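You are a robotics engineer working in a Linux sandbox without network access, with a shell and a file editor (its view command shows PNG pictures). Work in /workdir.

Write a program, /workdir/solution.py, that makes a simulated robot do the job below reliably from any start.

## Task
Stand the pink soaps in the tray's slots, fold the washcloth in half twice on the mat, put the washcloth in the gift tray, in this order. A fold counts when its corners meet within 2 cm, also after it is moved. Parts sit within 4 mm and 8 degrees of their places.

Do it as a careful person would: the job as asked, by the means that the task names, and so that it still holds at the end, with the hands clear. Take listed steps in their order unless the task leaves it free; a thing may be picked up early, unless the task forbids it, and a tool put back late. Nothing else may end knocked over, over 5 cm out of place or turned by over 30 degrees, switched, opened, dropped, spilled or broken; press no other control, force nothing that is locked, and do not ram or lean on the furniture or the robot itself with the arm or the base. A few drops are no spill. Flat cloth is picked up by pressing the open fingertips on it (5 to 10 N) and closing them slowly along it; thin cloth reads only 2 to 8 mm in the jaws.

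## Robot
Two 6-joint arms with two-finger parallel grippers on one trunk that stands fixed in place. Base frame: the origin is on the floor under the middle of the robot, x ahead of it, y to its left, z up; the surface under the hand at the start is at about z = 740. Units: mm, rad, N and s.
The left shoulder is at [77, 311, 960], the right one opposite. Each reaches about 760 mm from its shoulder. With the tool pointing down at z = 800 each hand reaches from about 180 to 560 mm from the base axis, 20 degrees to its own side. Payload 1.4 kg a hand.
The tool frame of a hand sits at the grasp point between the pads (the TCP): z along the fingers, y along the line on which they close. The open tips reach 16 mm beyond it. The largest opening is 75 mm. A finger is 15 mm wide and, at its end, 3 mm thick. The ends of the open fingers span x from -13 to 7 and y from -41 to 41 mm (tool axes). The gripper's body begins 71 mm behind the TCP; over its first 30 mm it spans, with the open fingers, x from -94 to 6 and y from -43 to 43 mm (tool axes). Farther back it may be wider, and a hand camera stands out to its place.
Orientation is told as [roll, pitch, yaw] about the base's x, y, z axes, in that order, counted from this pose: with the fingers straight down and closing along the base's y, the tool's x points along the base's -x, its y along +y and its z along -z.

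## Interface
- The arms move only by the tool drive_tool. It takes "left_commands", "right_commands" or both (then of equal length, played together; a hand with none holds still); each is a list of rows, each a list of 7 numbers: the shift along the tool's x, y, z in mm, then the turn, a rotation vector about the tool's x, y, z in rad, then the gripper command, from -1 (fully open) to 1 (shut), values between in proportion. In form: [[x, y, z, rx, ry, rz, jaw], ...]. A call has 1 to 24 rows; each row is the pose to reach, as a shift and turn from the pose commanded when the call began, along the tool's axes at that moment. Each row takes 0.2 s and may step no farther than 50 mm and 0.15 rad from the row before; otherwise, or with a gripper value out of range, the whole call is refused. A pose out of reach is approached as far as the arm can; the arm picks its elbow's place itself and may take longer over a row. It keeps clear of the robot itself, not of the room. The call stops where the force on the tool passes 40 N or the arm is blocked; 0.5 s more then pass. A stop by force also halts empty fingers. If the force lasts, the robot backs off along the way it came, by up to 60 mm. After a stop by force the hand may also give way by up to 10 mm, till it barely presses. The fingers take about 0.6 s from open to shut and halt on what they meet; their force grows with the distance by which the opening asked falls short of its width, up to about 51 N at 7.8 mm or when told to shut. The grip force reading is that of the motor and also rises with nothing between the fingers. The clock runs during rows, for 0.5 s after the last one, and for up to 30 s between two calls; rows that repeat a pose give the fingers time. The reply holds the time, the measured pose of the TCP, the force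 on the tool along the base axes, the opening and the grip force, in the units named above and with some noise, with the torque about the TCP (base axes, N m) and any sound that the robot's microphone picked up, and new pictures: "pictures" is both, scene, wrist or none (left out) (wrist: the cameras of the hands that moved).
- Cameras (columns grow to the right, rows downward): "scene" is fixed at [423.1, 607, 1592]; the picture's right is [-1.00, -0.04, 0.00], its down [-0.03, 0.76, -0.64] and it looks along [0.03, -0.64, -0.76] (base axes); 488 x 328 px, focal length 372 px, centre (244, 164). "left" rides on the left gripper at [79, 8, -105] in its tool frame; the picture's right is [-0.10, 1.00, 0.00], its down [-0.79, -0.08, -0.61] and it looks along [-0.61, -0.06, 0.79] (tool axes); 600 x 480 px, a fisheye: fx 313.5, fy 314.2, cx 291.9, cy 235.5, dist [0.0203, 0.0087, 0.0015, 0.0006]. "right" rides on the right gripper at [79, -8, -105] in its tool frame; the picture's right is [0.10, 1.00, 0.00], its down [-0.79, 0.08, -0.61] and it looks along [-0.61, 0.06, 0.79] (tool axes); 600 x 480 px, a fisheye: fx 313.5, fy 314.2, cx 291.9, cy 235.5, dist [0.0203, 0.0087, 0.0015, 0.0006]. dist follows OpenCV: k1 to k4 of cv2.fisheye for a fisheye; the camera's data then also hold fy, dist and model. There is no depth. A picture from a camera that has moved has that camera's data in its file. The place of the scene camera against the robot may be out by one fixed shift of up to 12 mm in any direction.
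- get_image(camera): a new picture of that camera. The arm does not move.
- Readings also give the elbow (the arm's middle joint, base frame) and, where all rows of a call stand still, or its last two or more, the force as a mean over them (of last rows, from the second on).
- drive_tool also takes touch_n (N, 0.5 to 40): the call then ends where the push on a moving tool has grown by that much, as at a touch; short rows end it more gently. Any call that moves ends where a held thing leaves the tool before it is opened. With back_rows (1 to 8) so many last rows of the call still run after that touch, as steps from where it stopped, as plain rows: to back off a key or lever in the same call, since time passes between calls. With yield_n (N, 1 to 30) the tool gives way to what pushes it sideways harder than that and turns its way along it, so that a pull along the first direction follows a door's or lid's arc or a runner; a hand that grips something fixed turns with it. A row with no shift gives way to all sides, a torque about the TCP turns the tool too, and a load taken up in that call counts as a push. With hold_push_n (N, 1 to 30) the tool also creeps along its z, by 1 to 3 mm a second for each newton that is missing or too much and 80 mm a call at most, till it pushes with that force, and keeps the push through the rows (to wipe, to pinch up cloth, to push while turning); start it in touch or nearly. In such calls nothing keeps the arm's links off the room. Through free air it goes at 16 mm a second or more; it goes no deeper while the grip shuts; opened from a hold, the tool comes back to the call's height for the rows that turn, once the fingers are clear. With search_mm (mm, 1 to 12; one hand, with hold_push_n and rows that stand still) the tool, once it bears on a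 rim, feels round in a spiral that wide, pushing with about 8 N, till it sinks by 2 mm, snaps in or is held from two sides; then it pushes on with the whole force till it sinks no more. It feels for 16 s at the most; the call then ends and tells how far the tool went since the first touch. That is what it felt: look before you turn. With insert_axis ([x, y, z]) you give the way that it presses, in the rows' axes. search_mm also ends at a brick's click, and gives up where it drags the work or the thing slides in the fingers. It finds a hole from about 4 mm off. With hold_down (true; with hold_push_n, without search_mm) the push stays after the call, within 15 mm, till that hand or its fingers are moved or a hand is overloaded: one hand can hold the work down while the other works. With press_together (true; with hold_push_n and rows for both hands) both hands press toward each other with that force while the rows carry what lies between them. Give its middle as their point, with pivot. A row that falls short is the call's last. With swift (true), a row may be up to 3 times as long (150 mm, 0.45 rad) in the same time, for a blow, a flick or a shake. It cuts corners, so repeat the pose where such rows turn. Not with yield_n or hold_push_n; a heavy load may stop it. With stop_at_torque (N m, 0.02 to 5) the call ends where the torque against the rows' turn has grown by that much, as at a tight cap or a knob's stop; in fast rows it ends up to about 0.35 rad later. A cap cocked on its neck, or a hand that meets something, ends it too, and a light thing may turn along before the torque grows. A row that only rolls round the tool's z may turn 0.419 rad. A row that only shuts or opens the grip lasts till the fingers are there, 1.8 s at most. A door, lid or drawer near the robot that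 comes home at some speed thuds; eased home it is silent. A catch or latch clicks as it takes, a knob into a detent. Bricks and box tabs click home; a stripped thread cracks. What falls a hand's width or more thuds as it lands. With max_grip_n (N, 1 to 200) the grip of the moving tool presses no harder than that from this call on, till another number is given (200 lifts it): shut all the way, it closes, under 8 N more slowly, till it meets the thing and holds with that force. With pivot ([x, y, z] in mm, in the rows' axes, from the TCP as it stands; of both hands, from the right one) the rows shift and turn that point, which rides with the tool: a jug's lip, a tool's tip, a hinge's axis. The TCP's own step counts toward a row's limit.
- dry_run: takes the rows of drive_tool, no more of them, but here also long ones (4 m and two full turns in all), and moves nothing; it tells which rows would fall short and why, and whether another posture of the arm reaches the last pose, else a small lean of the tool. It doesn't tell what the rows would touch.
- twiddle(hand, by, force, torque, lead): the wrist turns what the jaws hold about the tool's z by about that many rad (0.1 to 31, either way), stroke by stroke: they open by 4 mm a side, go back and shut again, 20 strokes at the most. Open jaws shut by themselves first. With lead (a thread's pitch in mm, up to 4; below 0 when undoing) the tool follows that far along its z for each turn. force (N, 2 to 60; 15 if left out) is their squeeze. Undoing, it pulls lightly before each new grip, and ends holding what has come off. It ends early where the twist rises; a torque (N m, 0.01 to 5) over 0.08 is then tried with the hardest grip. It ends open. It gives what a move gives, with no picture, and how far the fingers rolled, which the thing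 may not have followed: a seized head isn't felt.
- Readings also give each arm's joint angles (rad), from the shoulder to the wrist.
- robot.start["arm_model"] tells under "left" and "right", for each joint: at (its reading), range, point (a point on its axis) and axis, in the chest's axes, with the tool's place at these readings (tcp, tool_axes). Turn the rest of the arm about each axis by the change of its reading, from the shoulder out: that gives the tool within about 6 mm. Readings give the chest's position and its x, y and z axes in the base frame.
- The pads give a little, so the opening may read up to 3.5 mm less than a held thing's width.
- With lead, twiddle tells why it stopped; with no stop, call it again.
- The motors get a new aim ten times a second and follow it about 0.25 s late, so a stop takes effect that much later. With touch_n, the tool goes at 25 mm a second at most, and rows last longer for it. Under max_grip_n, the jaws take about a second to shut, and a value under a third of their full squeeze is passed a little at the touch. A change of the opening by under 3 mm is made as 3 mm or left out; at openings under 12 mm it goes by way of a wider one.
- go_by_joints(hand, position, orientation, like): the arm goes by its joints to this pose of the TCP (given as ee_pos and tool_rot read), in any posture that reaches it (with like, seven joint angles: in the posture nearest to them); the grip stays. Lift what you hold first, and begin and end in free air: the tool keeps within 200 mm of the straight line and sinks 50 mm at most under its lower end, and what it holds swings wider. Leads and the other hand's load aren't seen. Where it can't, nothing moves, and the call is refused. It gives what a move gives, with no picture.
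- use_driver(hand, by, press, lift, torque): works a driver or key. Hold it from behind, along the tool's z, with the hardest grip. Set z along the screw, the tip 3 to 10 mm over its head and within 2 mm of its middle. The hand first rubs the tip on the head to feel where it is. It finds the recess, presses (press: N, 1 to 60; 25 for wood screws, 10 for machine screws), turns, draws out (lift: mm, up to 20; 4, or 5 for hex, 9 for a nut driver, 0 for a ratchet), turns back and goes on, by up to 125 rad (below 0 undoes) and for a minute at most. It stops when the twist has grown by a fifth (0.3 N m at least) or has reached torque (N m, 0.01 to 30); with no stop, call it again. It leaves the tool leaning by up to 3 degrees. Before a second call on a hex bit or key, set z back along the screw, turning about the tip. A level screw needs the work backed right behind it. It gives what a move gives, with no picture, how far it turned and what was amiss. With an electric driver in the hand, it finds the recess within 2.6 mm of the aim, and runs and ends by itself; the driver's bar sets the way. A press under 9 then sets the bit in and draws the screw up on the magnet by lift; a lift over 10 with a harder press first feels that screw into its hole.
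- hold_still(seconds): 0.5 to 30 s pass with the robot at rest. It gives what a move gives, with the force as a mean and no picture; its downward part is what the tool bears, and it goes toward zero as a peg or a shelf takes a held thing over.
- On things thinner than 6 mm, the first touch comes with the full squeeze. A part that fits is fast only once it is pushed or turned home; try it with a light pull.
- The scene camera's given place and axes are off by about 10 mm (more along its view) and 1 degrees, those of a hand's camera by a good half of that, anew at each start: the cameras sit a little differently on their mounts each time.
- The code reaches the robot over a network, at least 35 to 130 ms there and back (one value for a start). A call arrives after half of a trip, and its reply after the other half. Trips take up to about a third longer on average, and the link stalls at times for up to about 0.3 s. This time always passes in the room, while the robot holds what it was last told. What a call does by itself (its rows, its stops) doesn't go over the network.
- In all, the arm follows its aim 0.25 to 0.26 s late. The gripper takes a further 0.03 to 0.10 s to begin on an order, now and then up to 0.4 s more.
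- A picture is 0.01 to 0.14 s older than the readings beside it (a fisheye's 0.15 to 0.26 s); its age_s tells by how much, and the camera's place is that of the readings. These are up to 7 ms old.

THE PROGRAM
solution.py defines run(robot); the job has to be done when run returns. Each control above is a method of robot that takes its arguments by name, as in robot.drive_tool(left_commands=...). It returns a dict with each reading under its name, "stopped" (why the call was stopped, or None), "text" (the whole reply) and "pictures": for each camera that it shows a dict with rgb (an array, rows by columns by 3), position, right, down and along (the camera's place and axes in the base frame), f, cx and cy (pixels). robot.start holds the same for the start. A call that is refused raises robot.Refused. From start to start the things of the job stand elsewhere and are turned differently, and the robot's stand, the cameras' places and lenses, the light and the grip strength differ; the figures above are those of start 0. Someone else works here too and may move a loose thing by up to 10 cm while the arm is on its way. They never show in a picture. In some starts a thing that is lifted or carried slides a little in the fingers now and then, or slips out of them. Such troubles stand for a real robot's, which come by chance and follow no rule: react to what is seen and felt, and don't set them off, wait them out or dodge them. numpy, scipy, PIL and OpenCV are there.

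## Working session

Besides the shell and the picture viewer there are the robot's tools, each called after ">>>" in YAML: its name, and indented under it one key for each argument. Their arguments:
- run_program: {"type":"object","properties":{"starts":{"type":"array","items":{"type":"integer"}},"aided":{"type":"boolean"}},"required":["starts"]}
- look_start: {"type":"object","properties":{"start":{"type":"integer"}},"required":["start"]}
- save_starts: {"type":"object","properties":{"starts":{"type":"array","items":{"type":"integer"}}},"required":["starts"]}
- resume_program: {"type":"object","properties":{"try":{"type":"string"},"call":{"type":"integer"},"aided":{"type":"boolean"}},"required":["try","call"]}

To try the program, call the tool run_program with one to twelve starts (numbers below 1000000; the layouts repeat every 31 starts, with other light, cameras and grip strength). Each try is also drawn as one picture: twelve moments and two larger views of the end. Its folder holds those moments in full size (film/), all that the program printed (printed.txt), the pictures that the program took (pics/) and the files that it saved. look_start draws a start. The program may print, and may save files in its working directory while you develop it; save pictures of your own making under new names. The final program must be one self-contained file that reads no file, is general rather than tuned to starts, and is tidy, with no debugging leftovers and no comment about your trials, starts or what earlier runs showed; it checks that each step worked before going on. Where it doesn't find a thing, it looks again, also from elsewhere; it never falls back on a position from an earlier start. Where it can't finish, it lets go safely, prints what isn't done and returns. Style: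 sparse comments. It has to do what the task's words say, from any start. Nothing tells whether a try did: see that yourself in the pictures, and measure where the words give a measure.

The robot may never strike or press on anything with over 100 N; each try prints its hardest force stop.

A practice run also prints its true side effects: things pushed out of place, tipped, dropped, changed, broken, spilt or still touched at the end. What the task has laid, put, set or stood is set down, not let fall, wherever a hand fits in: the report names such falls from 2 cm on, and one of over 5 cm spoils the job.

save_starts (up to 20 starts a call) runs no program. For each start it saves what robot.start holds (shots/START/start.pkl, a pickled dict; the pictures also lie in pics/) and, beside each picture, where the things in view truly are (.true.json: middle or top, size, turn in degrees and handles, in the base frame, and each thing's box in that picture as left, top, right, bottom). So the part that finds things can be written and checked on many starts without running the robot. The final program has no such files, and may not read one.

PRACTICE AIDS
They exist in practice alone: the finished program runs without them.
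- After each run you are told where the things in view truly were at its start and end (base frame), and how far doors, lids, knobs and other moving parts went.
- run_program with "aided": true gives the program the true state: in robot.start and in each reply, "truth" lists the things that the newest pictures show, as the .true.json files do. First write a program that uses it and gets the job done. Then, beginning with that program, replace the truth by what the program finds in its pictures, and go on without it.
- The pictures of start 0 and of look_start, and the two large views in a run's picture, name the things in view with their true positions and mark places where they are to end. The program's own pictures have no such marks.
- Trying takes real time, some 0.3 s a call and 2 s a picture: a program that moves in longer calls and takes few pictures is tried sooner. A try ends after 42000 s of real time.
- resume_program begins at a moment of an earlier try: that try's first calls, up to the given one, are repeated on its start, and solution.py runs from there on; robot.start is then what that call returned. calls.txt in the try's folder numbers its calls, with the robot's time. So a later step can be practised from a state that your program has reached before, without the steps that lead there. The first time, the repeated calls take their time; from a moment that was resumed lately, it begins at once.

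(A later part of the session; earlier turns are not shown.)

```bash
cd /workdir && diff -u old/src_0725/c_robot.py src/c_robot.py; for f in a_geometry b_vision d_soaps e_cloth_sight f_cloth_plan g_cloth h_main; do diff -u old/src_0725/$f.py src/$f.py; done
```

```text
--- old/src_0725/c_robot.py	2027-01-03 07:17:50.686140290 +0000
+++ src/c_robot.py	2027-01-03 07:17:50.701905232 +0000
@@ -5,7 +5,9 @@
 OPEN_TIPS = np.array([[5.7, -39.0, 13.5], [5.7, 39.0, 13.5]])
 FINGERTIP = np.array([0.0, 0.0, FINGER_REACH])
 # An arm's errors: shift and turn of its base, joint offsets, shift and turn of its camera, play of its first joint.
-ERROR_SIGMAS = np.r_[12, 6, 4, [0.012] * 3, 0.01, 0.02, 0.02, 0.05, 0.015, 0.04, [6] * 3, [0.009] * 3, 0.003]
+ERROR_SIGMAS = np.r_[20, 6, 4, [0.012] * 3, 0.01, 0.02, 0.02, 0.05, 0.015, 0.04, [6] * 3, [0.009] * 3, 0.003]
+# In this middling posture the errors cancel at the grasp point.
+TRUEST = np.array([0.0, 0.45, 1.5, 1.2, np.pi / 2, 0.0])
 # A finger's section at its tip and at its root: z, its ends in x, its thickness.
 FINGER_SECTIONS = np.array([[FINGER_REACH, -8, 7, 3], [-68, -70, 7, 16]])
 HAND_BALLS = np.array([[x, y, -82, 16] for x in (-82, -44, -6) for y in (-38, 0, 38)]
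@@ -92,10 +94,22 @@
     def joints(self, pose, way=0.0):
         return solve_joints(self.side, compose(inverse(self.base_error()), pose)) - self.offsets(way)
 
+    def leeway(self, pose):
+        """How far the joints are from their ends, both as they are read and as they truly stand."""
+        return np.minimum(joint_margin(self.joints(pose)), joint_margin(solve_joints(self.side, pose)))
+
     def margin(self, pose):
-        """How far the joints are from their ends; nothing where the hand would come near its own shoulder."""
+        """The leeway; none where the hand would come near its own shoulder."""
         gaps = norm(carried(pose, HAND_BALLS[:, :3]) - arm_base(self.side) - 20 * UP) - HAND_BALLS[:, 3]
-        return np.where(gaps.min(-1) > 65, joint_margin(self.joints(pose)), 0)
+        return np.where(gaps.min(-1) > 65, self.leeway(pose), 0)
+
+    def elbow(self, q):
+        """The elbow's angle as it is read or as it truly stands, whichever is the straighter."""
+        return np.minimum(q[..., 2], solve_joints(self.side, self.pose_at(q))[..., 2])
+
+    def stretch(self, q):
+        """How far the elbow is into the range in which the hand follows its readings only late."""
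+        return np.maximum(0.7 - self.elbow(q), 0)
 
     def body(self, q, opening=None, load=None):
         """Balls that cover the arm, the hand, its camera and its load: centres and radii."""
@@ -162,7 +176,7 @@
     for arm, path in paths.items():
         p, R = chain(arm.side, path)[0]
         turn = np.maximum(np.linalg.norm(np.diff(R, axis=0), axis=(1, 2)) / np.sqrt(2), np.abs(np.diff(path, axis=0)).max(1))
-        straightening = np.abs(np.diff(1 / np.sin(np.clip(path[:, 2], JOINT_LOW[2], 0.9) - STRAIGHT_ELBOW)))
+        straightening = np.abs(np.diff(1 / np.sin(np.clip(arm.elbow(path), JOINT_LOW[2], 0.9) - STRAIGHT_ELBOW)))
         effort = np.maximum(effort, np.max([norm(np.diff(p, axis=0)) / step, turn / min(0.11, 0.006 * step), 8 * straightening], axis=0))
     done = np.r_[0, np.cumsum(effort)]
     speeds = np.ones(int(np.ceil(done[-1] + (1.0 if done[-1] > 0.5 else 0))))
@@ -215,7 +229,7 @@
     def play(self, paths, jaws=None, pushes=None, **options):
         """Play rows of joint angles. Openings and pushes are given for each row, or reached evenly. False if cut short."""
         count, whole, stops = len(next(iter(paths.values()))), True, {}
-        stretched = any(stretch(np.vstack([arm.q, path])).any() for arm, path in paths.items())
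+        stretched = any(arm.stretch(np.vstack([arm.q, path])).any() for arm, path in paths.items())
         for arm, path in paths.items():
             jaw, push = (jaws or {}).get(arm, arm.jaw), np.asarray((pushes or {}).get(arm, arm.push), float)
             stops[arm] = [(arm.aim, arm.jaw), *map(arm.lead_to, path, jaw if np.ndim(jaw) else np.linspace(arm.jaw, jaw, count + 1)[1:],
@@ -232,7 +246,7 @@
                     arm.restart()
                 break
         if stretched:
-            note('   stretched', *[round(np.degrees(np.min(np.array(path)[:, 2]))) for path in paths.values()])  #dev
+            note('   stretched', *[round(np.degrees(arm.elbow(np.array(path)).min())) for arm, path in paths.items()])  #dev
             self.call("hold_still", seconds=1.5)
         return whole
 
@@ -286,7 +300,7 @@
             best = -np.inf
             for bend in bends:
                 path = straight + np.sin(np.pi * t) * bend
-                if joint_margin(path).min() >= min(0.0, joint_margin(straight).min()):
+                if arm.leeway(arm.pose_at(path)).min() >= min(0.0, arm.leeway(arm.pose_at(straight)).min()):
                     rooms = np.array([self.room(arm.body(path), floor=floor), self.gap({**paths, arm: path})])
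                     wanted = np.minimum(np.minimum(rooms[:, :1] + 120 * t.T, rooms[:, -1:] + 120 * (1 - t.T)), 35)
                     if (rooms - wanted).min() > best:
@@ -361,7 +375,7 @@
         for _ in range(count if fine.any() else 0):
             apart = np.min([norm(eye - view.pose[0]) / distance for view in views] + [np.full(len(q), 0.6)], axis=0)
             need = 0.35 ** seen
-            best = np.argmax(3 * worth @ need / need.sum() + (1 if radius else 2) * apart - 0.12 * norm(q - arm.q) - 3 * stretch(q))
+            best = np.argmax(3 * worth @ need / need.sum() + (1 if radius else 2) * apart - 0.12 * norm(q - arm.q) - 3 * arm.stretch(q))
             self.swing({arm: q[best]}, arm.empty_opening())
             seen += shown[best]
             views.append(self.view(arm))
@@ -382,7 +396,7 @@
         fine[fine] = (self.room(arm.body(q[fine], FULL_OPENING), floor=floor) > 25) & (self.gap({arm: q[fine]}) > 40)
         if not fine.any():
             raise Surprise("the %s hand can't get a close view" % arm.name)
-        costs = np.where(fine, costs[some] + 0.04 * norm(q - arm.q) + stretch(q), np.inf)
+        costs = np.where(fine, costs[some] + 0.04 * norm(q - arm.q) + arm.stretch(q), np.inf)
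         self.swing({arm: q[costs.argmin()]}, arm.empty_opening(), floor)
         return self.view(arm)
 
@@ -459,7 +473,7 @@
             eye = self.mat[0] + [*random.uniform(-50, 50, 2), 0] - aim * (height + (R @ arm.eye()[0])[2] - MAT_Z) / -aim[2]
             pose = eye - R @ arm.eye()[0], R
             q = arm.joints(pose)
-            if joint_margin(q) > 0.12 and aim[2] < -0.6 and eye[2] > 900 and pose[0][0] > 240 and abs(q[5]) < 1.5 and q[0] > -0.3 and q[2] > 0.8:
+            if joint_margin(q) > 0.12 and aim[2] < -0.6 and eye[2] > 900 and pose[0][0] > 240 and abs(q[5]) < 1.5 and q[0] > -0.3 and q[2] > 1.1:
                 if self.rig.room(arm.body(q), floor=800) > 45 and self.rig.gap({arm: q}) > 50:
                     options.append(q)
         if len(options) < count:
@@ -525,6 +539,10 @@
                 J[[0, 1, 5], [-3, -2, -1]] = -1
                 H, b = H + J.T @ W @ J, b + J.T @ W @ miss
             for index, arm in enumerate(arms):
+                pose = arm.pose_at(TRUEST)
+                J = np.zeros((3, len(prior)))
+                J[:, index * size + np.arange(12)] = arm.error_twists(pose, TRUEST, 0, pose[0])[:3, :12]
+                H, b = H + 0.4 * J.T @ J, b + 0.4 * J.T @ (pose[0] - chain(arm.side, TRUEST)[0][0])
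                 if arm.tips is not None:
                     miss = self.tip_miss(arm, np.zeros(6))
                     J = np.zeros((4, len(prior)))
--- old/src_0725/a_geometry.py	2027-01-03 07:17:50.686077390 +0000
+++ src/a_geometry.py	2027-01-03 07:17:50.700461490 +0000
@@ -210,8 +210,3 @@
     return np.minimum(q - JOINT_LOW, JOINT_HIGH - q).min(-1)
 
 
-def stretch(q):
-    """How far the elbow is into the range in which the hand follows quick moves only late."""
-    return np.maximum(0.68 - q[..., 2], 0)
-
-
--- old/src_0725/d_soaps.py	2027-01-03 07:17:50.686172670 +0000
+++ src/d_soaps.py	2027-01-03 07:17:50.702045142 +0000
@@ -37,8 +37,8 @@
     twins = np.array([place[1] for place in places])[:, None] @ TWINS
     p, R = compose((np.array([place[0] for place in places])[:, None], twins), grasp)
     tried = (R[..., 2, 2] < -0.41) & ((twins[..., 2, 2] > 0.6) | (np.abs(twins[..., 2, 1]) > 0.5))
-    low, high = (arm.joints((p[tried] + z * UP, R[tried])) for z in (0, HOVER))
-    margin = np.minimum(joint_margin(low), joint_margin(high))
+    poses = [(p[tried] + z * UP, R[tried]) for z in (0, HOVER)]
+    (low, high), margin = map(arm.joints, poses), np.minimum(*map(arm.leeway, poses))
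     costs, fine = np.full(tried.shape, np.inf), margin > 0.04
     tried[tried] = fine
     if fine.any():
--- old/src_0725/f_cloth_plan.py	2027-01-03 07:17:50.686206170 +0000
+++ src/f_cloth_plan.py	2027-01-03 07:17:50.702141962 +0000
@@ -122,8 +122,8 @@
             bearing = np.unwrap(heading(rows[:, :2] - arm_base(arm.side)[:2]))
             rows[:, 3] = bearing + wrap(rows[:, 3] - bearing)
             start = grip.opened(rows[0], grip.opening)
-            q = arm.joints(fingers_at(np.vstack([raised(start, 70), start, in_between(rows), raised(rows[-1], 70)])))
-            fine = joint_margin(q) > 0.03
+            poses = fingers_at(np.vstack([raised(start, 70), start, in_between(rows), raised(rows[-1], 70)]))
+            q, fine = arm.joints(poses), arm.leeway(poses) > 0.03
             if fine.all():
                 centres, radii = arm.body(q, grip.opening)
                 fine = rig.room((centres + np.where(radii > 0, 0, 18)[:, None] * UP, radii), things) > clearance
--- old/src_0725/g_cloth.py	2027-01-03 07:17:50.686235240 +0000
+++ src/g_cloth.py	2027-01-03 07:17:50.702376782 +0000
@@ -342,7 +342,7 @@
 
         rig.park(*[arm for arm in rig.arms if arm not in routes])
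         rig.swing({arm: arm.joints(pose) for arm, pose in poses(70).items()}, {arm: grip.opening for arm in arms})
-        if outline and not all(outline.agrees_with(rig.view(arm)) for arm in arms):
+        if outline and not self.surprises and not all(outline.agrees_with(rig.view(arm)) for arm in arms):
             raise Surprise("the washcloth is no longer where it was")
         for attempt in range(3):
             rig.settle(poses(10 + LAYER * grip.layers), min(grip.tolerance, 3))
```

```bash
cd /workdir && cat src/c_robot.py | sed -n 1,330p
```

```text
# ---------------------------------------------------------------- the arms

JOINT_LAG = np.array([3.7, 12.0, 5.5, 4.0, 4.5, 5.5]) * 1e-3
JOINT_STIFFNESS = np.array([80, 80, 80, 15, 10, 10]) * 1e3
OPEN_TIPS = np.array([[5.7, -39.0, 13.5], [5.7, 39.0, 13.5]])
FINGERTIP = np.array([0.0, 0.0, FINGER_REACH])
# An arm's errors: shift and turn of its base, joint offsets, shift and turn of its camera, play of its first joint.
ERROR_SIGMAS = np.r_[20, 6, 4, [0.012] * 3, 0.01, 0.02, 0.02, 0.05, 0.015, 0.04, [6] * 3, [0.009] * 3, 0.003]
# In this middling posture the errors cancel at the grasp point.
TRUEST = np.array([0.0, 0.45, 1.5, 1.2, np.pi / 2, 0.0])
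# A finger's section at its tip and at its root: z, its ends in x, its thickness.
FINGER_SECTIONS = np.array([[FINGER_REACH, -8, 7, 3], [-68, -70, 7, 16]])
HAND_BALLS = np.array([[x, y, -82, 16] for x in (-82, -44, -6) for y in (-38, 0, 38)]
                      + [[-44, 0, -118, 36], [-44, 0, -160, 36]]
                      + [[x, 0, -122, 10] for x in (15, 35, 55)] + [[88, 0, -118, 22]], float)
MOUNTING_PLATE = Box((np.array([45.0, 0.0, 860.0]), np.eye(3)), [136, 400, 40])
LINE_OF_SIGHT = unit([-0.33, 0.0, 0.94])
NO_LOAD = np.zeros((0, 3))


def pose_of(vector):
    return vector[:3], rot(vector[3:6])


def finger_points(opening, bulk=1.0):
    """Points along the edges of the two fingers."""
    z, back, front, thick = np.linspace(*FINGER_SECTIONS, 8).T * [[1], [1], [1], [bulk]]
    return np.array([np.c_[np.concatenate([back, front] * 2), sign * (opening / 2 + np.r_[0 * z, 0 * z, thick, thick]), np.tile(z, 4)]
                     for sign in (-1, 1)])


class Arm:
    """One arm. Joint angles are as the motors read them, poses are where the hand truly is.

    The joints are soft, so the command (aim) leads the wanted angles (goal) by what friction holds
    back (way), by a learnt correction (trim) and by what it takes to press on something (push).
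    """

    def __init__(self, name, start):
        self.name, self.side = name, SIDE[name]
        self.errors = np.zeros(len(ERROR_SIGMAS))
        self.way = np.zeros(6)
        self.white = self.hidden = self.tips = None
        self.load = NO_LOAD
        self.mounts = []
        self.read(start)
        self.restart()
        self.jaw = self.width

    def read(self, reply):
        q = np.delete(reply[self.name + "_joint angles"], 2)
        roll, pitch, yaw = reply[self.name + "_tool_rot"]
        (p, R), points, axes = chain(self.side, q)
        miss = np.r_[reply[self.name + "_ee_pos"] - p, rotvec(rot_z(yaw) @ rot_y(pitch) @ rot_x(roll) @ TOOL_DOWN @ R.T)]
        weight = np.repeat([1 / 0.1, 1 / 0.0015], 3)
        J = np.vstack([np.cross(axes, p - points).T, axes.T]) * weight[:, None]
        self.q = q + np.linalg.solve(J.T @ J + np.eye(6) / 0.0008 ** 2, J.T @ (miss * weight))
        self.width = reply[self.name + "_width"]
        self.force = np.array(reply.get(self.name + "_mean force", reply[self.name + "_force"]), float)

    def restart(self):
        """After a stop the robot's command is where the hand has got to."""
        self.goal, self.aim = self.q, chain(self.side, self.q)[0]
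        self.trim, self.push, self.checks = np.zeros(6), np.zeros(3), 0

    def check_aim(self):
        """In free air the readings tell where the command must be."""
        told = chain(self.side, self.q + JOINT_LAG * self.way)[0]
        self.checks = self.checks + 1 if norm(told[0] - self.aim[0]) < 20 else 0
        self.aim = blend(self.aim, told, max(1 / (self.checks + 1), 0.15))

    def base_error(self):
        shift, turn = pose_of(self.errors)
        return arm_base(self.side) + shift - turn @ arm_base(self.side), turn

    def offsets(self, way):
        return self.errors[6:12] + np.r_[self.errors[18] * way, np.zeros(5)]

    def pose_at(self, q, way=0.0):
        return compose(self.base_error(), chain(self.side, q + self.offsets(way))[0])

    @property
    def pose(self):
        return self.pose_at(self.q, self.way[0])

    @property
    def target(self):
        return self.pose_at(self.goal, self.way[0])

    @property
    def tip(self):
        return to_world(self.pose, FINGERTIP)

    def joints(self, pose, way=0.0):
        return solve_joints(self.side, compose(inverse(self.base_error()), pose)) - self.offsets(way)

    def leeway(self, pose):
        """How far the joints are from their ends, both as they are read and as they truly stand."""
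        return np.minimum(joint_margin(self.joints(pose)), joint_margin(solve_joints(self.side, pose)))

    def margin(self, pose):
        """The leeway; none where the hand would come near its own shoulder."""
        gaps = norm(carried(pose, HAND_BALLS[:, :3]) - arm_base(self.side) - 20 * UP) - HAND_BALLS[:, 3]
        return np.where(gaps.min(-1) > 65, self.leeway(pose), 0)

    def elbow(self, q):
        """The elbow's angle as it is read or as it truly stands, whichever is the straighter."""
        return np.minimum(q[..., 2], solve_joints(self.side, self.pose_at(q))[..., 2])

    def stretch(self, q):
        """How far the elbow is into the range in which the hand follows its readings only late."""
        return np.maximum(0.7 - self.elbow(q), 0)

    def body(self, q, opening=None, load=None):
        """Balls that cover the arm, the hand, its camera and its load: centres and radii."""
        tool, joints, axes = chain(self.side, q + self.offsets(0))
        ends = np.moveaxis(joints, -2, 0)
        links = [a + t * (b - a) for a, b, n in zip(ends[1:], ends[2:], (3, 6, 2)) for t in np.linspace(0, 1, n + 1)[1:]]
        links.append(ends[4] + 52 * self.side * axes[..., 4, :])
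        fingers = finger_points(self.width if opening is None else opening).reshape(-1, 3)
        hand = np.vstack([HAND_BALLS[:, :3], fingers, self.load if load is None else load])
        centres = np.concatenate([np.stack(links, -2), carried(tool, hand)], -2)
        radii = np.r_[[45] * 3, [38] * 8, 45, HAND_BALLS[:, 3], np.zeros(len(hand) - len(HAND_BALLS))]
        return to_world(self.base_error(), centres), radii

    def empty_opening(self):
        return {} if len(self.load) else {self: FULL_OPENING}

    def mount(self):
        shifts, turns = zip(*self.mounts)
        return np.mean(shifts, axis=0), rot(np.mean([rotvec(R @ turns[0].T) for R in turns], axis=0)) @ turns[0]

    def eye(self):
        """The camera's pose in the tool's frame."""
        return compose(self.mount(), pose_of(self.errors[12:18]))

    def camera_pose(self, given, q, way):
        on_tool = compose(inverse(chain(self.side, q)[0]), given)
        return compose(self.pose_at(q, way), compose(on_tool, pose_of(self.errors[12:18])))

    def error_twists(self, camera, q, way, about):
        """How a point that rides with the camera moves with each of the arm's errors."""
        _, points, axes = chain(self.side, q + self.offsets(way))
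        joints = [twist(a, p, about) for a, p in zip(axes, points)]
        base = frame_twists((arm_base(self.side), np.eye(3)), about)
        return np.array(base + joints + frame_twists(camera, about) + [way * joints[0]]).T

    def lead_to(self, q, jaw, push):
        """The command that leads on to these joint angles: a pose and an opening."""
        self.way = np.clip(self.way + (q - self.goal) / 0.0015, -1, 1)
        self.goal, self.jaw, self.push = q, jaw, push
        tool, points, axes = chain(self.side, q)
        torque = np.cross(axes, to_world(tool, FINGERTIP) - points) @ push
        self.aim = chain(self.side, q + JOINT_LAG * self.way + self.trim + torque / JOINT_STIFFNESS)[0]
        return self.aim, jaw


def in_sight(rays, R):
    """Whether the camera of a hand that is turned by R shows what lies along these rays, past the open fingers."""
    across, aside, _ = np.moveaxis(unit(rays) @ R, -1, 0)
    return (across < 0.03) & (np.abs(aside) < 0.62) & (across > np.where(np.abs(aside) > 0.42, -0.6, -0.47))


def drive_row(origin, pose, opening):
    p, R = compose(inverse(origin), pose)
    return [*p, *rotvec(R), float(np.clip(1 - 2 * opening / FULL_OPENING, -1, 1))]


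def rows_needed(a, b):
    return int(max(norm(b[0] - a[0]) / 48, norm(rotvec(b[1] @ a[1].T)) / 0.125)) + 1


def pace(paths, step):
    """Resample joint paths of equal length into rows of at most step mm that ease in and out."""
    effort = 1e-6
    for arm, path in paths.items():
        p, R = chain(arm.side, path)[0]
        turn = np.maximum(np.linalg.norm(np.diff(R, axis=0), axis=(1, 2)) / np.sqrt(2), np.abs(np.diff(path, axis=0)).max(1))
        straightening = np.abs(np.diff(1 / np.sin(np.clip(arm.elbow(path), JOINT_LOW[2], 0.9) - STRAIGHT_ELBOW)))
        effort = np.maximum(effort, np.max([norm(np.diff(p, axis=0)) / step, turn / min(0.11, 0.006 * step), 8 * straightening], axis=0))
    done = np.r_[0, np.cumsum(effort)]
    speeds = np.ones(int(np.ceil(done[-1] + (1.0 if done[-1] > 0.5 else 0))))
    speeds[[0, -1]] = 0.5
    marks = np.cumsum(speeds) / speeds.sum() * done[-1]
    return {arm: np.array([np.interp(marks, done, joint) for joint in path.T]).T for arm, path in paths.items()}


class Rig:
    """The robot's two arms and three cameras, and what they have to keep clear of."""

    def __init__(self, robot):
        self.robot = robot
        self.left, self.right = self.arms = [Arm(name, robot.start) for name in SIDE]
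        self.mat, self.looks = None, 0
        self.scene_pose = given_pose(self.picture("scene"))
        self.scene_white = None
        self.rests = {self.left: self.rest_joints(self.left, (0.45, 1.35)), self.right: self.rest_joints(self.right, (-0.1,))}
        for arm in self.arms:
            arm.mounts.append(compose(inverse(chain(arm.side, arm.q)[0]), given_pose(self.picture(arm.name))))

    def other(self, arm):
        return self.left if arm is self.right else self.right

    def room(self, body, things=(), floor=MAT_Z):
        """How far a body keeps from the walls, the robot's plate, a level floor and some things."""
        centres, radii = body
        gaps = [centres[..., 2] - floor] + [thing.gap(centres) for thing in (MOUNTING_PLATE, *things)]
        if self.mat is not None:
            local = to_local(self.mat, centres)
            gaps += [local[..., 1] - BENCH_RIGHT, BENCH_BACK - local[..., 0]]
        return (np.min(gaps, axis=0) - radii).min(-1)

    def gap(self, joints):
        """The room between the two arms at these joint angles; an arm that isn't named stays where it is."""
        (a, first), (b, second) = (arm.body(joints.get(arm, arm.q)) for arm in self.arms)
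        some = (first > 0) | (np.arange(len(first)) % 8 == 3), (second > 0) | (np.arange(len(second)) % 8 == 3)
        apart = norm(a[..., some[0], None, :] - b[..., None, some[1], :])
        return (apart - np.maximum(first[some[0], None], 8) - np.maximum(second[some[1]], 8)).min((-1, -2))

    def call(self, control, **arguments):
        reply = getattr(self.robot, control)(**arguments)
        _T['n'] += 1; _T['t'] = reply.get('time_s', _T['t']); _T['truth'] = reply.get('truth') or _T.get('truth')  #dev
        if reply['stopped'] or 'leant' in reply['text'] or 'reach' in reply['text'] or 'sound' in reply['text'] or 'heard' in reply['text']: note('  !', [l for l in reply['text'].split('\n') if not l.startswith(('left_', 'right_', 'chest', 'time', 'left joints', 'right joints'))])  #dev
        if "left_ee_pos" in reply:
            for arm in self.arms:
                arm.read(reply)
        return reply

    def play(self, paths, jaws=None, pushes=None, **options):
        """Play rows of joint angles. Openings and pushes are given for each row, or reached evenly. False if cut short."""
        count, whole, stops = len(next(iter(paths.values()))), True, {}
        stretched = any(arm.stretch(np.vstack([arm.q, path])).any() for arm, path in paths.items())
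        for arm, path in paths.items():
            jaw, push = (jaws or {}).get(arm, arm.jaw), np.asarray((pushes or {}).get(arm, arm.push), float)
            stops[arm] = [(arm.aim, arm.jaw), *map(arm.lead_to, path, jaw if np.ndim(jaw) else np.linspace(arm.jaw, jaw, count + 1)[1:],
                                                   push if push.ndim > 1 else np.linspace(arm.push, push, count + 1)[1:])]
        splits = np.max([[rows_needed(a[0], b[0]) for a, b in zip(own, own[1:])] for own in stops.values()], axis=0)
        stops = {arm: own[:1] + [(blend(a[0], b[0], (k + 1) / n), b[1]) for a, b, n in zip(own, own[1:], splits) for k in range(n)]
                 for arm, own in stops.items()}
        for part in np.array_split(np.arange(splits.sum()), np.ceil(splits.sum() / 24)):
            commands = {arm.name + "_commands": [drive_row(own[part[0]][0], *own[i + 1]) for i in part] for arm, own in stops.items()}
            reply = self.call("drive_tool", **commands, **options)
            if reply["stopped"] or "out of reach" in reply["text"]:
                whole = False
                for arm in paths:
                    arm.restart()
                break
        if stretched:
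            note('   stretched', *[round(np.degrees(arm.elbow(np.array(path)).min())) for arm, path in paths.items()])  #dev
            self.call("hold_still", seconds=1.5)
        return whole

    def stay(self, arms, rows, jaws=None, pushes=None, **options):
        return self.play({arm: [arm.goal] * rows for arm in arms}, jaws, pushes, **options)

    def path_through(self, arm, poses):
        """Joint angles along straight lines from the hand's target through some poses."""
        stops = [arm.target] + list(poses)
        dense = [blend(a, b, t) for a, b in zip(stops, stops[1:]) for t in np.linspace(0, 1, 9)[1:]]
        path, way = [arm.goal], arm.way[0]
        for pose in dense:
            way = np.clip(way + (arm.joints(pose, way)[0] - path[-1][0]) / 0.006, -1, 1)
            path.append(arm.joints(pose, way))
        if joint_margin(np.array(path)).min() < -0.12 or norm(arm.pose_at(path[-1])[0] - stops[-1][0]) > 20:
            raise Surprise("a place is out of the %s arm's reach" % arm.name)

    def follow(self, routes, step=25.0, jaws=None, pushes=None, **options):
        """Move the hands in straight lines through lists of poses of equal length."""
        return self.play(pace({arm: self.path_through(arm, poses) for arm, poses in routes.items()}, step), jaws, pushes, **options)

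    def settle(self, goals, tolerance=1.5, tries=3):
        """Come down onto poses, again and again from the same side, till the readings agree with them sideways."""
        for attempt in range(tries):
            paths = {}
            for arm, pose in goals.items():
                if attempt == 0 or self.miss(arm, pose) > tolerance:
                    q = arm.joints(pose, 1.0)
                    lift = arm.joints(shifted(pose, 14 * UP), 1.0) - q
                    back = np.where(lift > 0, 1, -1) * np.maximum(np.abs(lift), 0.014) * [0, 1, 1, 1, 1, 1] - [0.008, 0, 0, 0, 0, 0]
                    if attempt:
                        arm.trim = np.clip(arm.trim + (q - arm.q) * (1.0 if attempt == 1 else 0.6), -0.04, 0.04)
                    start = pace({arm: np.array([arm.goal, q + back])}, 25.0)[arm]
                    paths[arm] = list(start) + [q + back * t for t in (1.0, 0.6, 0.25, 0.0)]
            if not paths:
                break
            count = max(map(len, paths.values()))
            self.play({arm: path[:1] * (count - len(path)) + path for arm, path in paths.items()})
            note('   settle', *[(np.r_[arm.pose[0] - pose[0], np.degrees(rotvec(arm.pose[1] @ pose[1].T))]) for arm, pose in goals.items()])  #dev

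    def miss(self, arm, pose):
        return max(norm((arm.pose[0] - pose[0])[:2]), 60 * norm(rotvec(arm.pose[1] @ pose[1].T)))

    def swing(self, goals, jaws=None, floor=800.0):
        """Travel by the joints, bending the way till it clears the walls, the other arm and all that is lower than floor."""
        t = np.linspace(0, 1, 25)[:, None]
        paths = {arm: arm.goal + t * (q - arm.goal) for arm, q in goals.items()}
        bends = np.random.default_rng(0).normal(size=(400, 6)) * np.linspace(0, 0.55, 400)[:, None]
        for arm, straight in paths.items():
            best = -np.inf
            for bend in bends:
                path = straight + np.sin(np.pi * t) * bend
                if arm.leeway(arm.pose_at(path)).min() >= min(0.0, arm.leeway(arm.pose_at(straight)).min()):
                    rooms = np.array([self.room(arm.body(path), floor=floor), self.gap({**paths, arm: path})])
                    wanted = np.minimum(np.minimum(rooms[:, :1] + 120 * t.T, rooms[:, -1:] + 120 * (1 - t.T)), 35)
                    if (rooms - wanted).min() > best:
                        best, chosen = (rooms - wanted).min(), path
                    if best > -3:
                        break
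            if best < -3: note('  swing shortfall', arm.name, best)  #dev
            if best < -25:
                raise Trouble("the %s arm has no free way" % arm.name)
            paths[arm] = chosen
            arm.trim = np.zeros(6)
        if self.play(pace(paths, 36.0), jaws, {arm: np.zeros(3) for arm in goals}):
            for arm in goals:
                arm.check_aim()

    def rest_joints(self, arm, yaws):
        """Joint angles for waiting at one of some bearings: the first at which the scene camera sees past the arm."""
        rests = [solve_joints(arm.side, (arm_base(arm.side) + rot_z(yaw) @ [215, 0, 50], hand_turn(yaw, 0.15))) for yaw in yaws]
        aside = [(norm(to_local(self.scene_pose, centres)[:, :2]) - radii).min() for centres, radii in map(arm.body, rests)]
        return rests[np.minimum(aside, 40).argmax()]

    def waiting(self, arm):
        """A box round an arm at its rest, with the room that the robot keeps between its arms."""
        centres, radii = arm.body(self.rests[arm], FULL_OPENING, NO_LOAD)
        axes = rot_z(-arm.side * self.rests[arm][0])
        low, high = (centres @ axes - radii[:, None]).min(0), (centres @ axes + radii[:, None]).max(0)
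        return Box((axes @ (low + high) / 2, axes), (high - low) / 2 + 28)
```

```bash
cd /workdir && sed -n 330,570p src/c_robot.py; cat dev/t61.py; cat dev/off.py; cat dev/hooks.py
```

```text
        return Box((axes @ (low + high) / 2, axes), (high - low) / 2 + 28)

    def park(self, *arms):
        goals = {arm: self.rests[arm] for arm in arms if np.abs(arm.q - self.rests[arm]).max() > 0.1}
        if goals:
            self.swing(goals)

    def nearer_arm(self, place):
        """The arm to look at a place with; the other one makes way."""
        arm = min(self.arms, key=lambda arm: norm(place[:2] - arm_base(arm.side)[:2]) - 60 * (arm is self.right))
        self.park(self.other(arm))
        return arm

    def draw_back(self):
        """Open and lift the hands that are down on the bench."""
        for arm in self.arms:
            if arm.tip[2] < MAT_Z + 45:
                self.stay([arm], 3, {arm: max(arm.width, 30)}, {arm: np.zeros(3)})
                self.play(pace({arm: np.array([arm.q, arm.joints(shifted(arm.pose, 70 * UP))])}, 18))

    def picture(self, camera):
        return self.call("get_image", camera=camera)["pictures"][camera]

    def view(self, arm):
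        picture = self.picture(arm.name)
        pose = arm.camera_pose(given_pose(picture), arm.q, arm.way[0])
        view = View(picture, pose, arm.white, self.hidden_by_fingers(arm, picture))
        view.source = (picture, pose, arm.white, self.hidden_by_fingers(arm, picture))  #dev
        return view

    def look(self, arm, target, distance, count, radius=0.0):
        """Views from above of all within a radius of a point, at about that distance and from places well apart."""
        random = np.random.default_rng(self.looks)
        self.looks += 1
        yaw, lean, roll, reach, x, y = random.uniform([-np.pi, -0.4, -0.4, 0.8, -0.6, -0.6], [np.pi, 1.2, 0.4, 1.25, 0.6, 0.6], (6000, 6)).T
        R = hand_turn(yaw, lean) @ rot_x(roll)
        eye = target + radius * np.c_[x, y, 0 * x] - R @ LINE_OF_SIGHT * distance * reach[:, None]
        poses = eye - R @ arm.eye()[0], R
        q, fine = arm.joints(poses), arm.margin(poses) > 0.1
        fine[fine] = (self.room(arm.body(q[fine], FULL_OPENING), floor=800) > 30) & (self.gap({arm: q[fine]}) > 40)
        ring = np.arange(12) * np.pi / 6
        rays = target + radius * np.c_[np.cos(ring), np.sin(ring), 0 * ring] - eye[fine, None]
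        shown = in_sight(rays, R[fine])
        worth = shown * -unit(rays)[..., 2] * np.minimum(distance / norm(rays), 1) ** 0.5
        q, eye, seen, views = q[fine], eye[fine], np.zeros(len(ring)), []
        for _ in range(count if fine.any() else 0):
            apart = np.min([norm(eye - view.pose[0]) / distance for view in views] + [np.full(len(q), 0.6)], axis=0)
            need = 0.35 ** seen
            best = np.argmax(3 * worth @ need / need.sum() + (1 if radius else 2) * apart - 0.12 * norm(q - arm.q) - 3 * arm.stretch(q))
            self.swing({arm: q[best]}, arm.empty_opening())
            seen += shown[best]
            views.append(self.view(arm))
        return views

    def look_from(self, arm, target, side, points, floor=785.0):
        """A close view of a target and some points about it, as nearly from a given side as the arm allows."""
        random = np.random.default_rng(self.looks)
        self.looks += 1
        yaw, lean, roll, distance, x, y = random.uniform([-np.pi, -0.9, -0.7, 150, -0.16, -0.35], [np.pi, 1.2, 0.7, 280, 0.25, 0.35], (80000, 6)).T
        R = hand_turn(yaw, lean) @ rot_x(roll)
        back = -turned(R, unit(LINE_OF_SIGHT + np.c_[x, y, 0 * x]))
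        eye = target + back * distance[:, None]
        costs = np.where(in_sight(points - eye[:, None], R).all(-1), norm(back - side) + distance / 700, np.inf)
        some = np.argsort(costs)[:4000]
        poses = eye[some] - R[some] @ arm.eye()[0], R[some]
        q, fine = arm.joints(poses), (arm.margin(poses) > 0.08) & np.isfinite(costs[some])
        fine[fine] = (self.room(arm.body(q[fine], FULL_OPENING), floor=floor) > 25) & (self.gap({arm: q[fine]}) > 40)
        if not fine.any():
            raise Surprise("the %s hand can't get a close view" % arm.name)
        costs = np.where(fine, costs[some] + 0.04 * norm(q - arm.q) + arm.stretch(q), np.inf)
        self.swing({arm: q[costs.argmin()]}, arm.empty_opening(), floor)
        return self.view(arm)

    def hidden_by_fingers(self, arm, picture):
        if arm.hidden is None:
            return None
        hidden = arm.hidden.astype(np.uint8)
        lens = View(picture, arm.eye(), arm.white)
        if arm.width < FULL_OPENING - 3:
            hidden[:int(lens.project([0, 0, -68])[1]) - 25] = 0
            cv2.fillConvexPoly(hidden, cv2.convexHull(cv2.findNonZero(hidden)), 1)
        for points in filter(len, [*finger_points(max(arm.width, 0), 1.8), arm.load]):
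            cv2.fillConvexPoly(hidden, cv2.convexHull(np.int32(lens.project(points))), 1)
        return cv2.dilate(hidden, disc(3)) > 0

    def scene_view(self):
        picture = self.picture("scene")
        view = View(picture, self.scene_pose, self.scene_white, self.hidden_by_arms(View(picture, self.scene_pose, 0)))
        view.source = (picture, self.scene_pose, self.scene_white, view.open < 0.5)  #dev
        return view

    def hidden_by_arms(self, view):
        hidden = np.zeros(view.grey.shape, np.uint8)
        for arm in self.arms:
            for centre, radius in zip(*arm.body(arm.q)):
                depth = to_local(view.pose, centre)[2]
                if depth > 100:
                    cv2.circle(hidden, tuple(map(int, view.project(centre))), int((radius + 14) * view.focal[0] / depth), 1, -1)
        return hidden > 0


# ---------------------------------------------------------------- calibration

class Survey:
    """Finds the arms' and cameras' errors, and the mat, from how the mat looks at various poses of the hands."""

    def __init__(self, rig):
        self.rig = rig
        self.sights, self.misfits = [], []
        self.mat = self.first_mat = None

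    def run(self):
        rig = self.rig
        rig.stay(rig.arms, 2, {arm: FULL_OPENING for arm in rig.arms})
        rig.park(*rig.arms)
        rig.mat = self.mat = self.first_mat = self.locate_mat()
        for arm in rig.arms:
            self.tour(arm)
            rig.park(arm)
        self.align_scene()
        rig.mat = self.mat

    def locate_mat(self):
        rig = self.rig
        fit = find_mat(rig.scene_view())
        for arm, yaw in itertools.product(rig.arms, (0.6, 0.0)):
            if fit is None:
                turn = -arm.side * yaw
                rig.swing({arm: solve_joints(arm.side, (arm_base(arm.side) + rot_z(turn) @ [300, 0, 70], hand_turn(turn, 0.15)))})
                fit = find_mat(rig.view(arm))
                rig.park(arm)
        if fit is None:
            raise Trouble("the mat was not found")
        return at_height(fit.pose[0], MAT_Z), rot_z(heading(fit.pose[1][:, 0]))

    def outlooks(self, arm, count):
        """Joint angles, as unlike as possible, at which the camera has the mat in sight; in the order of a short tour."""
        random = np.random.default_rng(count)
        options = []
        for _ in range(2500):
            yaw, lean, roll, height = random.uniform([-2, -0.35, -0.45, 885], [2, 0.75, 0.45, 1010])
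            R = hand_turn(yaw - 0.6 * arm.side, lean) @ rot_x(roll)
            aim = R @ LINE_OF_SIGHT
            eye = self.mat[0] + [*random.uniform(-50, 50, 2), 0] - aim * (height + (R @ arm.eye()[0])[2] - MAT_Z) / -aim[2]
            pose = eye - R @ arm.eye()[0], R
            q = arm.joints(pose)
            if joint_margin(q) > 0.12 and aim[2] < -0.6 and eye[2] > 900 and pose[0][0] > 240 and abs(q[5]) < 1.5 and q[0] > -0.3 and q[2] > 1.1:
                if self.rig.room(arm.body(q), floor=800) > 45 and self.rig.gap({arm: q}) > 50:
                    options.append(q)
        if len(options) < count:
            raise Trouble("the %s hand can't get a view of the mat" % arm.name)
        options = np.array(options)
        chosen = [options[norm(options - np.median(options, axis=0)).argmin()]]
        while len(chosen) < count:
            chosen.append(options[norm((options[:, None] - chosen) * [1.5, 1, 1, 1, 1.5, 0.6]).min(1).argmax()])
        order, left = [chosen[0]], chosen[1:]
        while left:
            order.append(left.pop(int(np.argmin([np.abs(q - order[-1]).max() for q in left]))))
        return order

    def tour(self, arm):
        """Look at the mat from more and more places, till enough of the sights agree."""
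        rig, shots = self.rig, []
        for count in (9, 6, 5):
            for q in self.outlooks(arm, count):
                rig.swing({arm: q}, floor=830)
                picture = rig.picture(arm.name)
                shots.append((picture, arm.q, arm.way[0]))
                arm.mounts.append(compose(inverse(chain(arm.side, arm.q)[0]), given_pose(picture)))
            keep('tour_' + arm.name, shots[-count:])  #dev
            self.digest(arm, shots)
            if sum(sight[0] is arm and misfit < 10 for sight, misfit in zip(self.sights, self.misfits)) >= 7:
                return
        raise Trouble("the %s hand's camera doesn't show the mat well enough" % arm.name)

    def digest(self, arm, shots):
        views = [View(picture, given_pose(picture)) for picture, _, _ in shots]
        arm.white = np.median([view.white for view in views], axis=0)
        arm.tips, gripper = fingertips([view.grey / view.level for view in views])
        arm.hidden = cv2.dilate(gripper.astype(np.uint8), disc(2)) > 0
        arm.lens = views[0]
        for reaches in (None, (12, 8, 5, 3, 3)):
            self.sights = [sight for sight in self.sights if sight[0] is not arm]
            for picture, q, way in shots:
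                view = View(picture, arm.camera_pose(given_pose(picture), q, way), arm.white, arm.hidden)
                fit = find_mat(view) if reaches is None else Fit([view], mat_model, self.mat, [8, 8, 8, 0.03, 0.03, 0.03], reaches)
                if fit is not None and fit.support >= 70 and norm(fit.pose[0] - self.mat[0]) < 90:
                    self.sights.append((arm, given_pose(picture), q, way, compose(inverse(view.pose), fit.pose), fit.information))
            self.solve()
        note(arm.name, 'errors', arm.errors[:3], np.degrees(arm.errors[3:12]), arm.errors[12:15], np.degrees(arm.errors[15:]), 'misfits', np.array(self.misfits), 'mat', self.mat[0], np.degrees(heading(self.mat[1][:, 0])))  #dev

    def solve(self):
        arms, size = self.rig.arms, len(ERROR_SIGMAS)
        prior = np.r_[ERROR_SIGMAS, ERROR_SIGMAS, 30, 30, 0.05] ** -2
        for iteration in range(10):
            drift = np.r_[arms[0].errors, arms[1].errors, (self.mat[0] - self.first_mat[0])[:2], rotvec(self.mat[1] @ self.first_mat[1].T)[2]]
            H, b = np.diag(prior), prior * drift
            self.misfits = []
            for arm, given, q, way, relative, information in self.sights:
                camera = arm.camera_pose(given, q, way)
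                centre, R = compose(camera, relative)
                miss = np.r_[centre - self.mat[0], rotvec(R @ self.mat[1].T)]
                miss[5] = wrap(miss[5], np.pi / 2)
                shake = np.array(frame_twists(camera, centre)).T * np.repeat([0.35, 0.0008], 3)
                W = np.linalg.inv(shake @ shake.T + 0.4 ** 2 * np.linalg.inv(information + np.diag(np.repeat([1e-4, 1.0], 3))))
                self.misfits.append(np.sqrt(miss @ W @ miss))
                W = W / (1 + miss @ W @ miss / (16 + 1e4 * 0.2 ** iteration))
                J = np.zeros((6, len(prior)))
                J[:, arms.index(arm) * size + np.arange(size)] = arm.error_twists(camera, q, way, centre)
                J[[0, 1, 5], [-3, -2, -1]] = -1
                H, b = H + J.T @ W @ J, b + J.T @ W @ miss
            for index, arm in enumerate(arms):
                pose = arm.pose_at(TRUEST)
                J = np.zeros((3, len(prior)))
                J[:, index * size + np.arange(12)] = arm.error_twists(pose, TRUEST, 0, pose[0])[:3, :12]
                H, b = H + 0.4 * J.T @ J, b + 0.4 * J.T @ (pose[0] - chain(arm.side, TRUEST)[0][0])
                if arm.tips is not None:
                    miss = self.tip_miss(arm, np.zeros(6))
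                    J = np.zeros((4, len(prior)))
                    J[:, index * size + np.arange(12, 18)] = np.array([self.tip_miss(arm, 1e-4 * e) - miss for e in np.eye(6)]).T / 1e-4
                    weight = 0.3 / (1 + miss @ miss / (25 + 1e4 * 0.2 ** iteration))
                    H, b = H + weight * J.T @ J, b + weight * J.T @ miss
            step = -np.linalg.solve(H, b)
            for index, arm in enumerate(arms):
                arm.errors = arm.errors + step[index * size:(index + 1) * size]
            self.mat = self.mat[0] + [*step[-3:-1], 0], rot_z(step[-1]) @ self.mat[1]

    def tip_miss(self, arm, change):
        arm.lens.pose = compose(arm.mount(), pose_of(arm.errors[12:18] + change))
        return (arm.lens.project(OPEN_TIPS) - arm.tips).ravel()

    def align_scene(self):
        view = self.rig.scene_view()
        fit = find_mat(view)
        self.rig.scene_white = view.white
        if fit is not None and norm(fit.pose[0] - self.mat[0]) < 90:
            self.rig.scene_pose = compose(self.mat, compose(inverse(fit.pose), view.pose))
exec(open('/workdir/dev/lib.py').read())
import glob
for f in sorted(glob.glob('/workdir/runs/%s/*tour_left*.pkl'%sys.argv[1])):
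    for pic,q,way in pickle.load(open(f,'rb')):
        (p,R),pts,ax=chain(1,q)
        J=np.vstack([np.cross(ax,p-pts).T/300,ax.T])
        print(f[-22:],q.round(2),p.round(),'z',R[:,2].round(2),'sv %.3f'%np.linalg.svd(J)[1].min(),'margin %.2f'%joint_margin(q))
exec(open('/workdir/dev/lib.py').read())
class Rb:
    def __init__(s,S): s.start=pickle.load(open(f'/workdir/shots/{S}/start.pkl','rb'))
    def get_image(s,camera): return {'stopped':None,'text':'','pictures':s.start['pictures']}
def setup(S):
    rig=Rig(Rb(S)); T=things(S)
    mat=[t for t in T if t['name']=='mat'][0]; tray=[t for t in T if t['name']=='gift tray' and 'centre' in t][0]
    c=np.array(mat['top'],float); yaw=heading(c)+wrap(np.radians(mat['yaw'])-heading(c),np.pi/2)
    rig.mat=(at_height(c,MAT_Z),rot_z(yaw))
    soaps=Soaps(rig); soaps.tray=(at_height(tray['centre'],TABLE_Z),rot_z(np.radians(tray['yaw']))); soaps.filled=[0,1,2,3]
    bar=[t for t in T if 'banded' in t['name']]
    soaps.bystanders=[Box((np.array(b['centre'],float),rot_z(np.radians(b['yaw']))),np.array(b['size'])/2) for b in bar[:1]+[dict(centre=[0,0,0],yaw=0,size=[1,1,1])]][0]; soaps.cloth=Box((np.zeros(3),np.eye(3)),[1,1,1])
    for a in rig.arms: a.q=a.goal=rig.rests[a]
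    cloth=[t for t in T if t['name']=='washcloth'][0]
    return rig,Washcloth(rig,soaps),cloth,T
import pickle, os, time
np.set_printoptions(precision=2,suppress=True,linewidth=220)
_T={'t':0.0,'n':0,'k':0}
def note(*a):
    s=' '.join(f'{x:.2f}' if isinstance(x,(float,np.floating)) else str(x) for x in a)
    if '/runs/' in os.getcwd():
        with open('log.txt','a') as f: f.write(f"[{_T['n']} {_T['t']:.0f}s] {s}\n")
    else: print(s)
def keep(name,obj):
    if '/runs/' in os.getcwd():
        _T['k']+=1
        with open(f"k{_T['k']:03d}_{name}.pkl",'wb') as f: pickle.dump(obj,f)
def bgr(view): return np.clip(view.rgb[:,:,::-1]*190/view.level,0,255).astype(np.uint8)
def show_fit(fit,k=2,crop=False):
    out=[]
    for v in dict.fromkeys(m[0] for m in fit.marks):
        im=cv2.resize(bgr(v),None,fx=k,fy=k,interpolation=cv2.INTER_CUBIC)
        for m in fit.marks:
            if m[0] is not v: continue
            for a,b,f in zip(*m[1:]):
                if np.abs(a).max()>2000: continue
                cv2.circle(im,tuple(np.int32((a*k+(k-1)/2)*8)),7,(0,255,0) if f else (255,80,0),-1,cv2.LINE_AA,3)
                if f: cv2.circle(im,tuple(np.int32((b*k+(k-1)/2)*8)),5,(0,0,255),-1,cv2.LINE_AA,3)
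        if crop:
            P=np.vstack([m[1] for m in fit.marks if m[0] is v]); c=np.int32((P.min(0)+P.max(0))/2*k); r=int(crop*k)
            c=np.clip(c,0,im.shape[1::-1]); im=np.pad(im,((r,r),(r,r),(0,0)))[c[1]:c[1]+2*r,c[0]:c[0]+2*r]
        out.append(im)
    return out
def snap(name,im):
    if '/runs/' in os.getcwd():
        _T['k']+=1; cv2.imwrite(f"d{_T['k']:03d}_{name}.jpg",im,[cv2.IMWRITE_JPEG_QUALITY,88])
def calibrated(robot):
    rig=Rig(robot); key='/workdir/ck/cal_%s.pkl'%('_'.join('%.1f'%v for v in rig.scene_pose[0]))
    if os.path.exists(key):
        d=pickle.load(open(key,'rb'))
        for a in rig.arms: a.__dict__.update(d[a.name])
        rig.scene_pose,rig.scene_white,mat=d['scene']; rig.mat=mat
        for a in rig.arms:
            if robot.start[a.name+'_gripper_force']>15: a.jaw=0
        if robot.start['time_s']<1: rig.stay(rig.arms,2,{a:75 for a in rig.arms}); rig.park(*rig.arms)
    else:
        Survey(rig).run(); mat=rig.mat
        d={a.name:{k:getattr(a,k) for k in ('errors','white','hidden','tips','mounts')} for a in rig.arms}; d['scene']=(rig.scene_pose,rig.scene_white,mat)
        pickle.dump(d,open(key,'wb'))
    return rig,mat
def truth(name,key=None):
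    return [t for t in (_T.get('truth') or []) if t['name']==name and (key is None or key in t)]
def shot(rig,tag,cams=('scene','left','right')):
    ims=[]
    for c in cams[::-1]:
        im=rig.picture(c)['rgb'][:,:,::-1]
        if c=='scene': im=cv2.resize(im[40:,90:400],None,fx=480/288,fy=480/288,interpolation=cv2.INTER_CUBIC)[:480]
        else: im=im[:400,60:540]; im=np.pad(im,((0,80),(0,0),(0,0)))
        ims.append(np.clip(im*(200/np.percentile(im,90)),0,255).astype(np.uint8))
    im=np.ascontiguousarray(np.hstack(ims[::-1])); cv2.putText(im,tag,(5,20),0,0.7,(0,0,255),2); snap(tag,im)
    t=truth('washcloth')
    note(tag,*[(a.name[0],np.round(a.pose[0]).astype(int).tolist(),round(a.width,1),np.round(a.force).astype(int).tolist()) for a in rig.arms],*([np.int32(t[0]['own_corners']).tolist(),t[0].get('lies_open'),t[0].get('top_z')] if t else []))
def snap_fit(tag,fit,crop=False,k=2):
    if _T.get('fits'):
        ims=show_fit(fit,k,crop); h=max(i.shape[0] for i in ims); im=np.hstack([np.pad(i,((0,h-i.shape[0]),(0,0),(0,0))) for i in ims])
        cv2.putText(im,'%s %d/%d'%(tag,fit.support,fit.in_sight),(5,20),0,0.6,(0,0,255),2); snap(tag,im); _T.setdefault('ims',[]).append(im)
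def keep_views(tag,views,*more): keep(tag,([v.source for v in views],*more))
def show_pose(p): return np.r_[p[0],np.degrees(heading(p[1][:,0]))]
def diff(a,b): return np.r_[to_local(b,a[0]),np.degrees(rotvec(b[1].T@a[1]))]
_MATS=[[x,y,0] for x in (388,438,488) for y in (-90,-40,10)]+[[423,-338,0],[387,-303,0]]
def true_corners(rig,fresh=True):
    if not _T.get('truth'): return None
    if fresh: rig.picture('scene')
    t=truth('washcloth')
    if not t: return None
    off=at_height(rig.mat[0]-min(_MATS,key=lambda p:norm(p-at_height(rig.mat[0],0))),0)
    return np.array(t[0]['own_corners'])+off
def cloth_truth(rig):
    C=true_corners(rig)
    if C is None: return ''
    fr=_T.get('frame')
    if fr is not None:
        D=C[:,:2]-fr[:2]; u=direction(fr[2]); C=np.c_[D@u,fr[3]*(D@(u[::-1]*[-1,1])),C[:,2]]
    return 'C '+' '.join('(%.0f,%.0f,%.0f)'%(c[0],c[1],c[2]-MAT_Z) for c in C)+' span %.0f'%max(norm((a-b)[:2]) for a in C for b in C)
def outline_picture(o,views):
    pts=o.grid.points(o.z); ims=[]
    for v in views:
        im=np.ascontiguousarray(v.look_up(bgr(v),pts))
        cv2.polylines(im,[np.int32((o.contour-o.grid.origin)/o.grid.step)[:,::-1]],True,(255,0,0),1)
        for p,h,d in o.corners():
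            a=np.int32((p[:2]-o.grid.origin)/o.grid.step)[::-1]; cv2.circle(im,tuple(map(int,a)),4,(0,0,255),1)
        im=np.ascontiguousarray(im[::-1,::-1])
        for p,h,d in o.corners():
            a=np.array(o.grid.shape)[::-1]-np.int32((p[:2]-o.grid.origin)/o.grid.step)[::-1]; cv2.putText(im,'%.1f'%d,(int(a[0])+5,int(a[1])),0,0.5,(0,0,255),1)
        ims.append(im[66:-66,66:-66])
    return np.hstack(ims)
def snap_outline(o,views): snap('outline',outline_picture(o,views))
def resumed(robot):
    rig,mat=calibrated(robot); soaps=Soaps(rig); key='/workdir/ck/tray_%s.pkl'%('_'.join('%.1f'%v for v in rig.scene_pose[0]))
    if os.path.exists(key): soaps.tray,soaps.filled,heaps=pickle.load(open(key,'rb'))
    else:
        import json,re
        S=int(re.search(r'start(\d+)',os.getcwd()).group(1))%31
        t=[x for c in ('scene','right','left') for x in json.load(open(f'/workdir/shots/{S}/pics/000_{c}.true.json'))['things'] if x['name']=='gift tray' and 'centre' in x][0]
        turn=[v for k,v in t.items() if 'turn' in k or 'yaw' in k][0]
        soaps.tray=(np.array(t.get('centre',t.get('top')),float),rot_z(np.radians(turn))); soaps.filled=[0,1,2,3]
        soaps.take_stock(); heaps=[h.__dict__|{'grid':h.grid.__dict__} for h in (soaps.cloth,soaps.bystanders)]; pickle.dump((soaps.tray,soaps.filled,heaps),open(key,'wb'))
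    for i,h in enumerate(heaps):
        g=Grid.__new__(Grid); g.__dict__.update(h['grid']); heaps[i]=Heap(g,h['mask'],h['top'])
    soaps.cloth,soaps.bystanders=heaps
    soaps.scene=rig.scene_view()
    return rig,Washcloth(rig,soaps)
def collect(w,frame,corner,z,tag):
    rig=w.rig; place=placed(frame,[[*corner,0,0]],z)[0,:3]; arm=w.nearer_arm(place); views=[]; got=[]
    for u,v in ((0,0),(0.29,0.29),(0,1.0),(0.71,0.71),(1.2,0)):
        d=placed(frame,[[u*np.sign(corner[0]),v*np.sign(corner[1]),1,0]],0)[0,:3]-at_height(frame,0)
        views.append(rig.look_from(arm,place,unit(d))); e=views[-1].pose[0]
        got.append(np.r_[(in_frame(frame,e[:2])-corner)*np.sign(corner)/(e[2]-z),norm(e-place)/100].round(1).tolist())
    keep_views('rim_'+tag,views,frame,corner,z,true_corners(rig)); note('collected',tag,got)
def local_corners(rig,frame): return in_frame(frame,true_corners(rig)[:,:2])
def true_near(rig,frame,corner):
    C=true_corners(rig,False)
    if C is None: return ''
    L=np.c_[in_frame(frame,C[:,:2]),C[:,2]-MAT_Z]; L=L[norm(L[:,:2]-corner)<70]
    return 'true '+' '.join('(%.0f,%.0f,%.0f)'%tuple(c) for c in L[np.argsort(L[:,2])])
def cloth_only(robot):
    rig,mat=calibrated(robot); soaps=Soaps(rig); soaps.take_stock(); loose=soaps.loose
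    return rig,Washcloth(rig,soaps)
```

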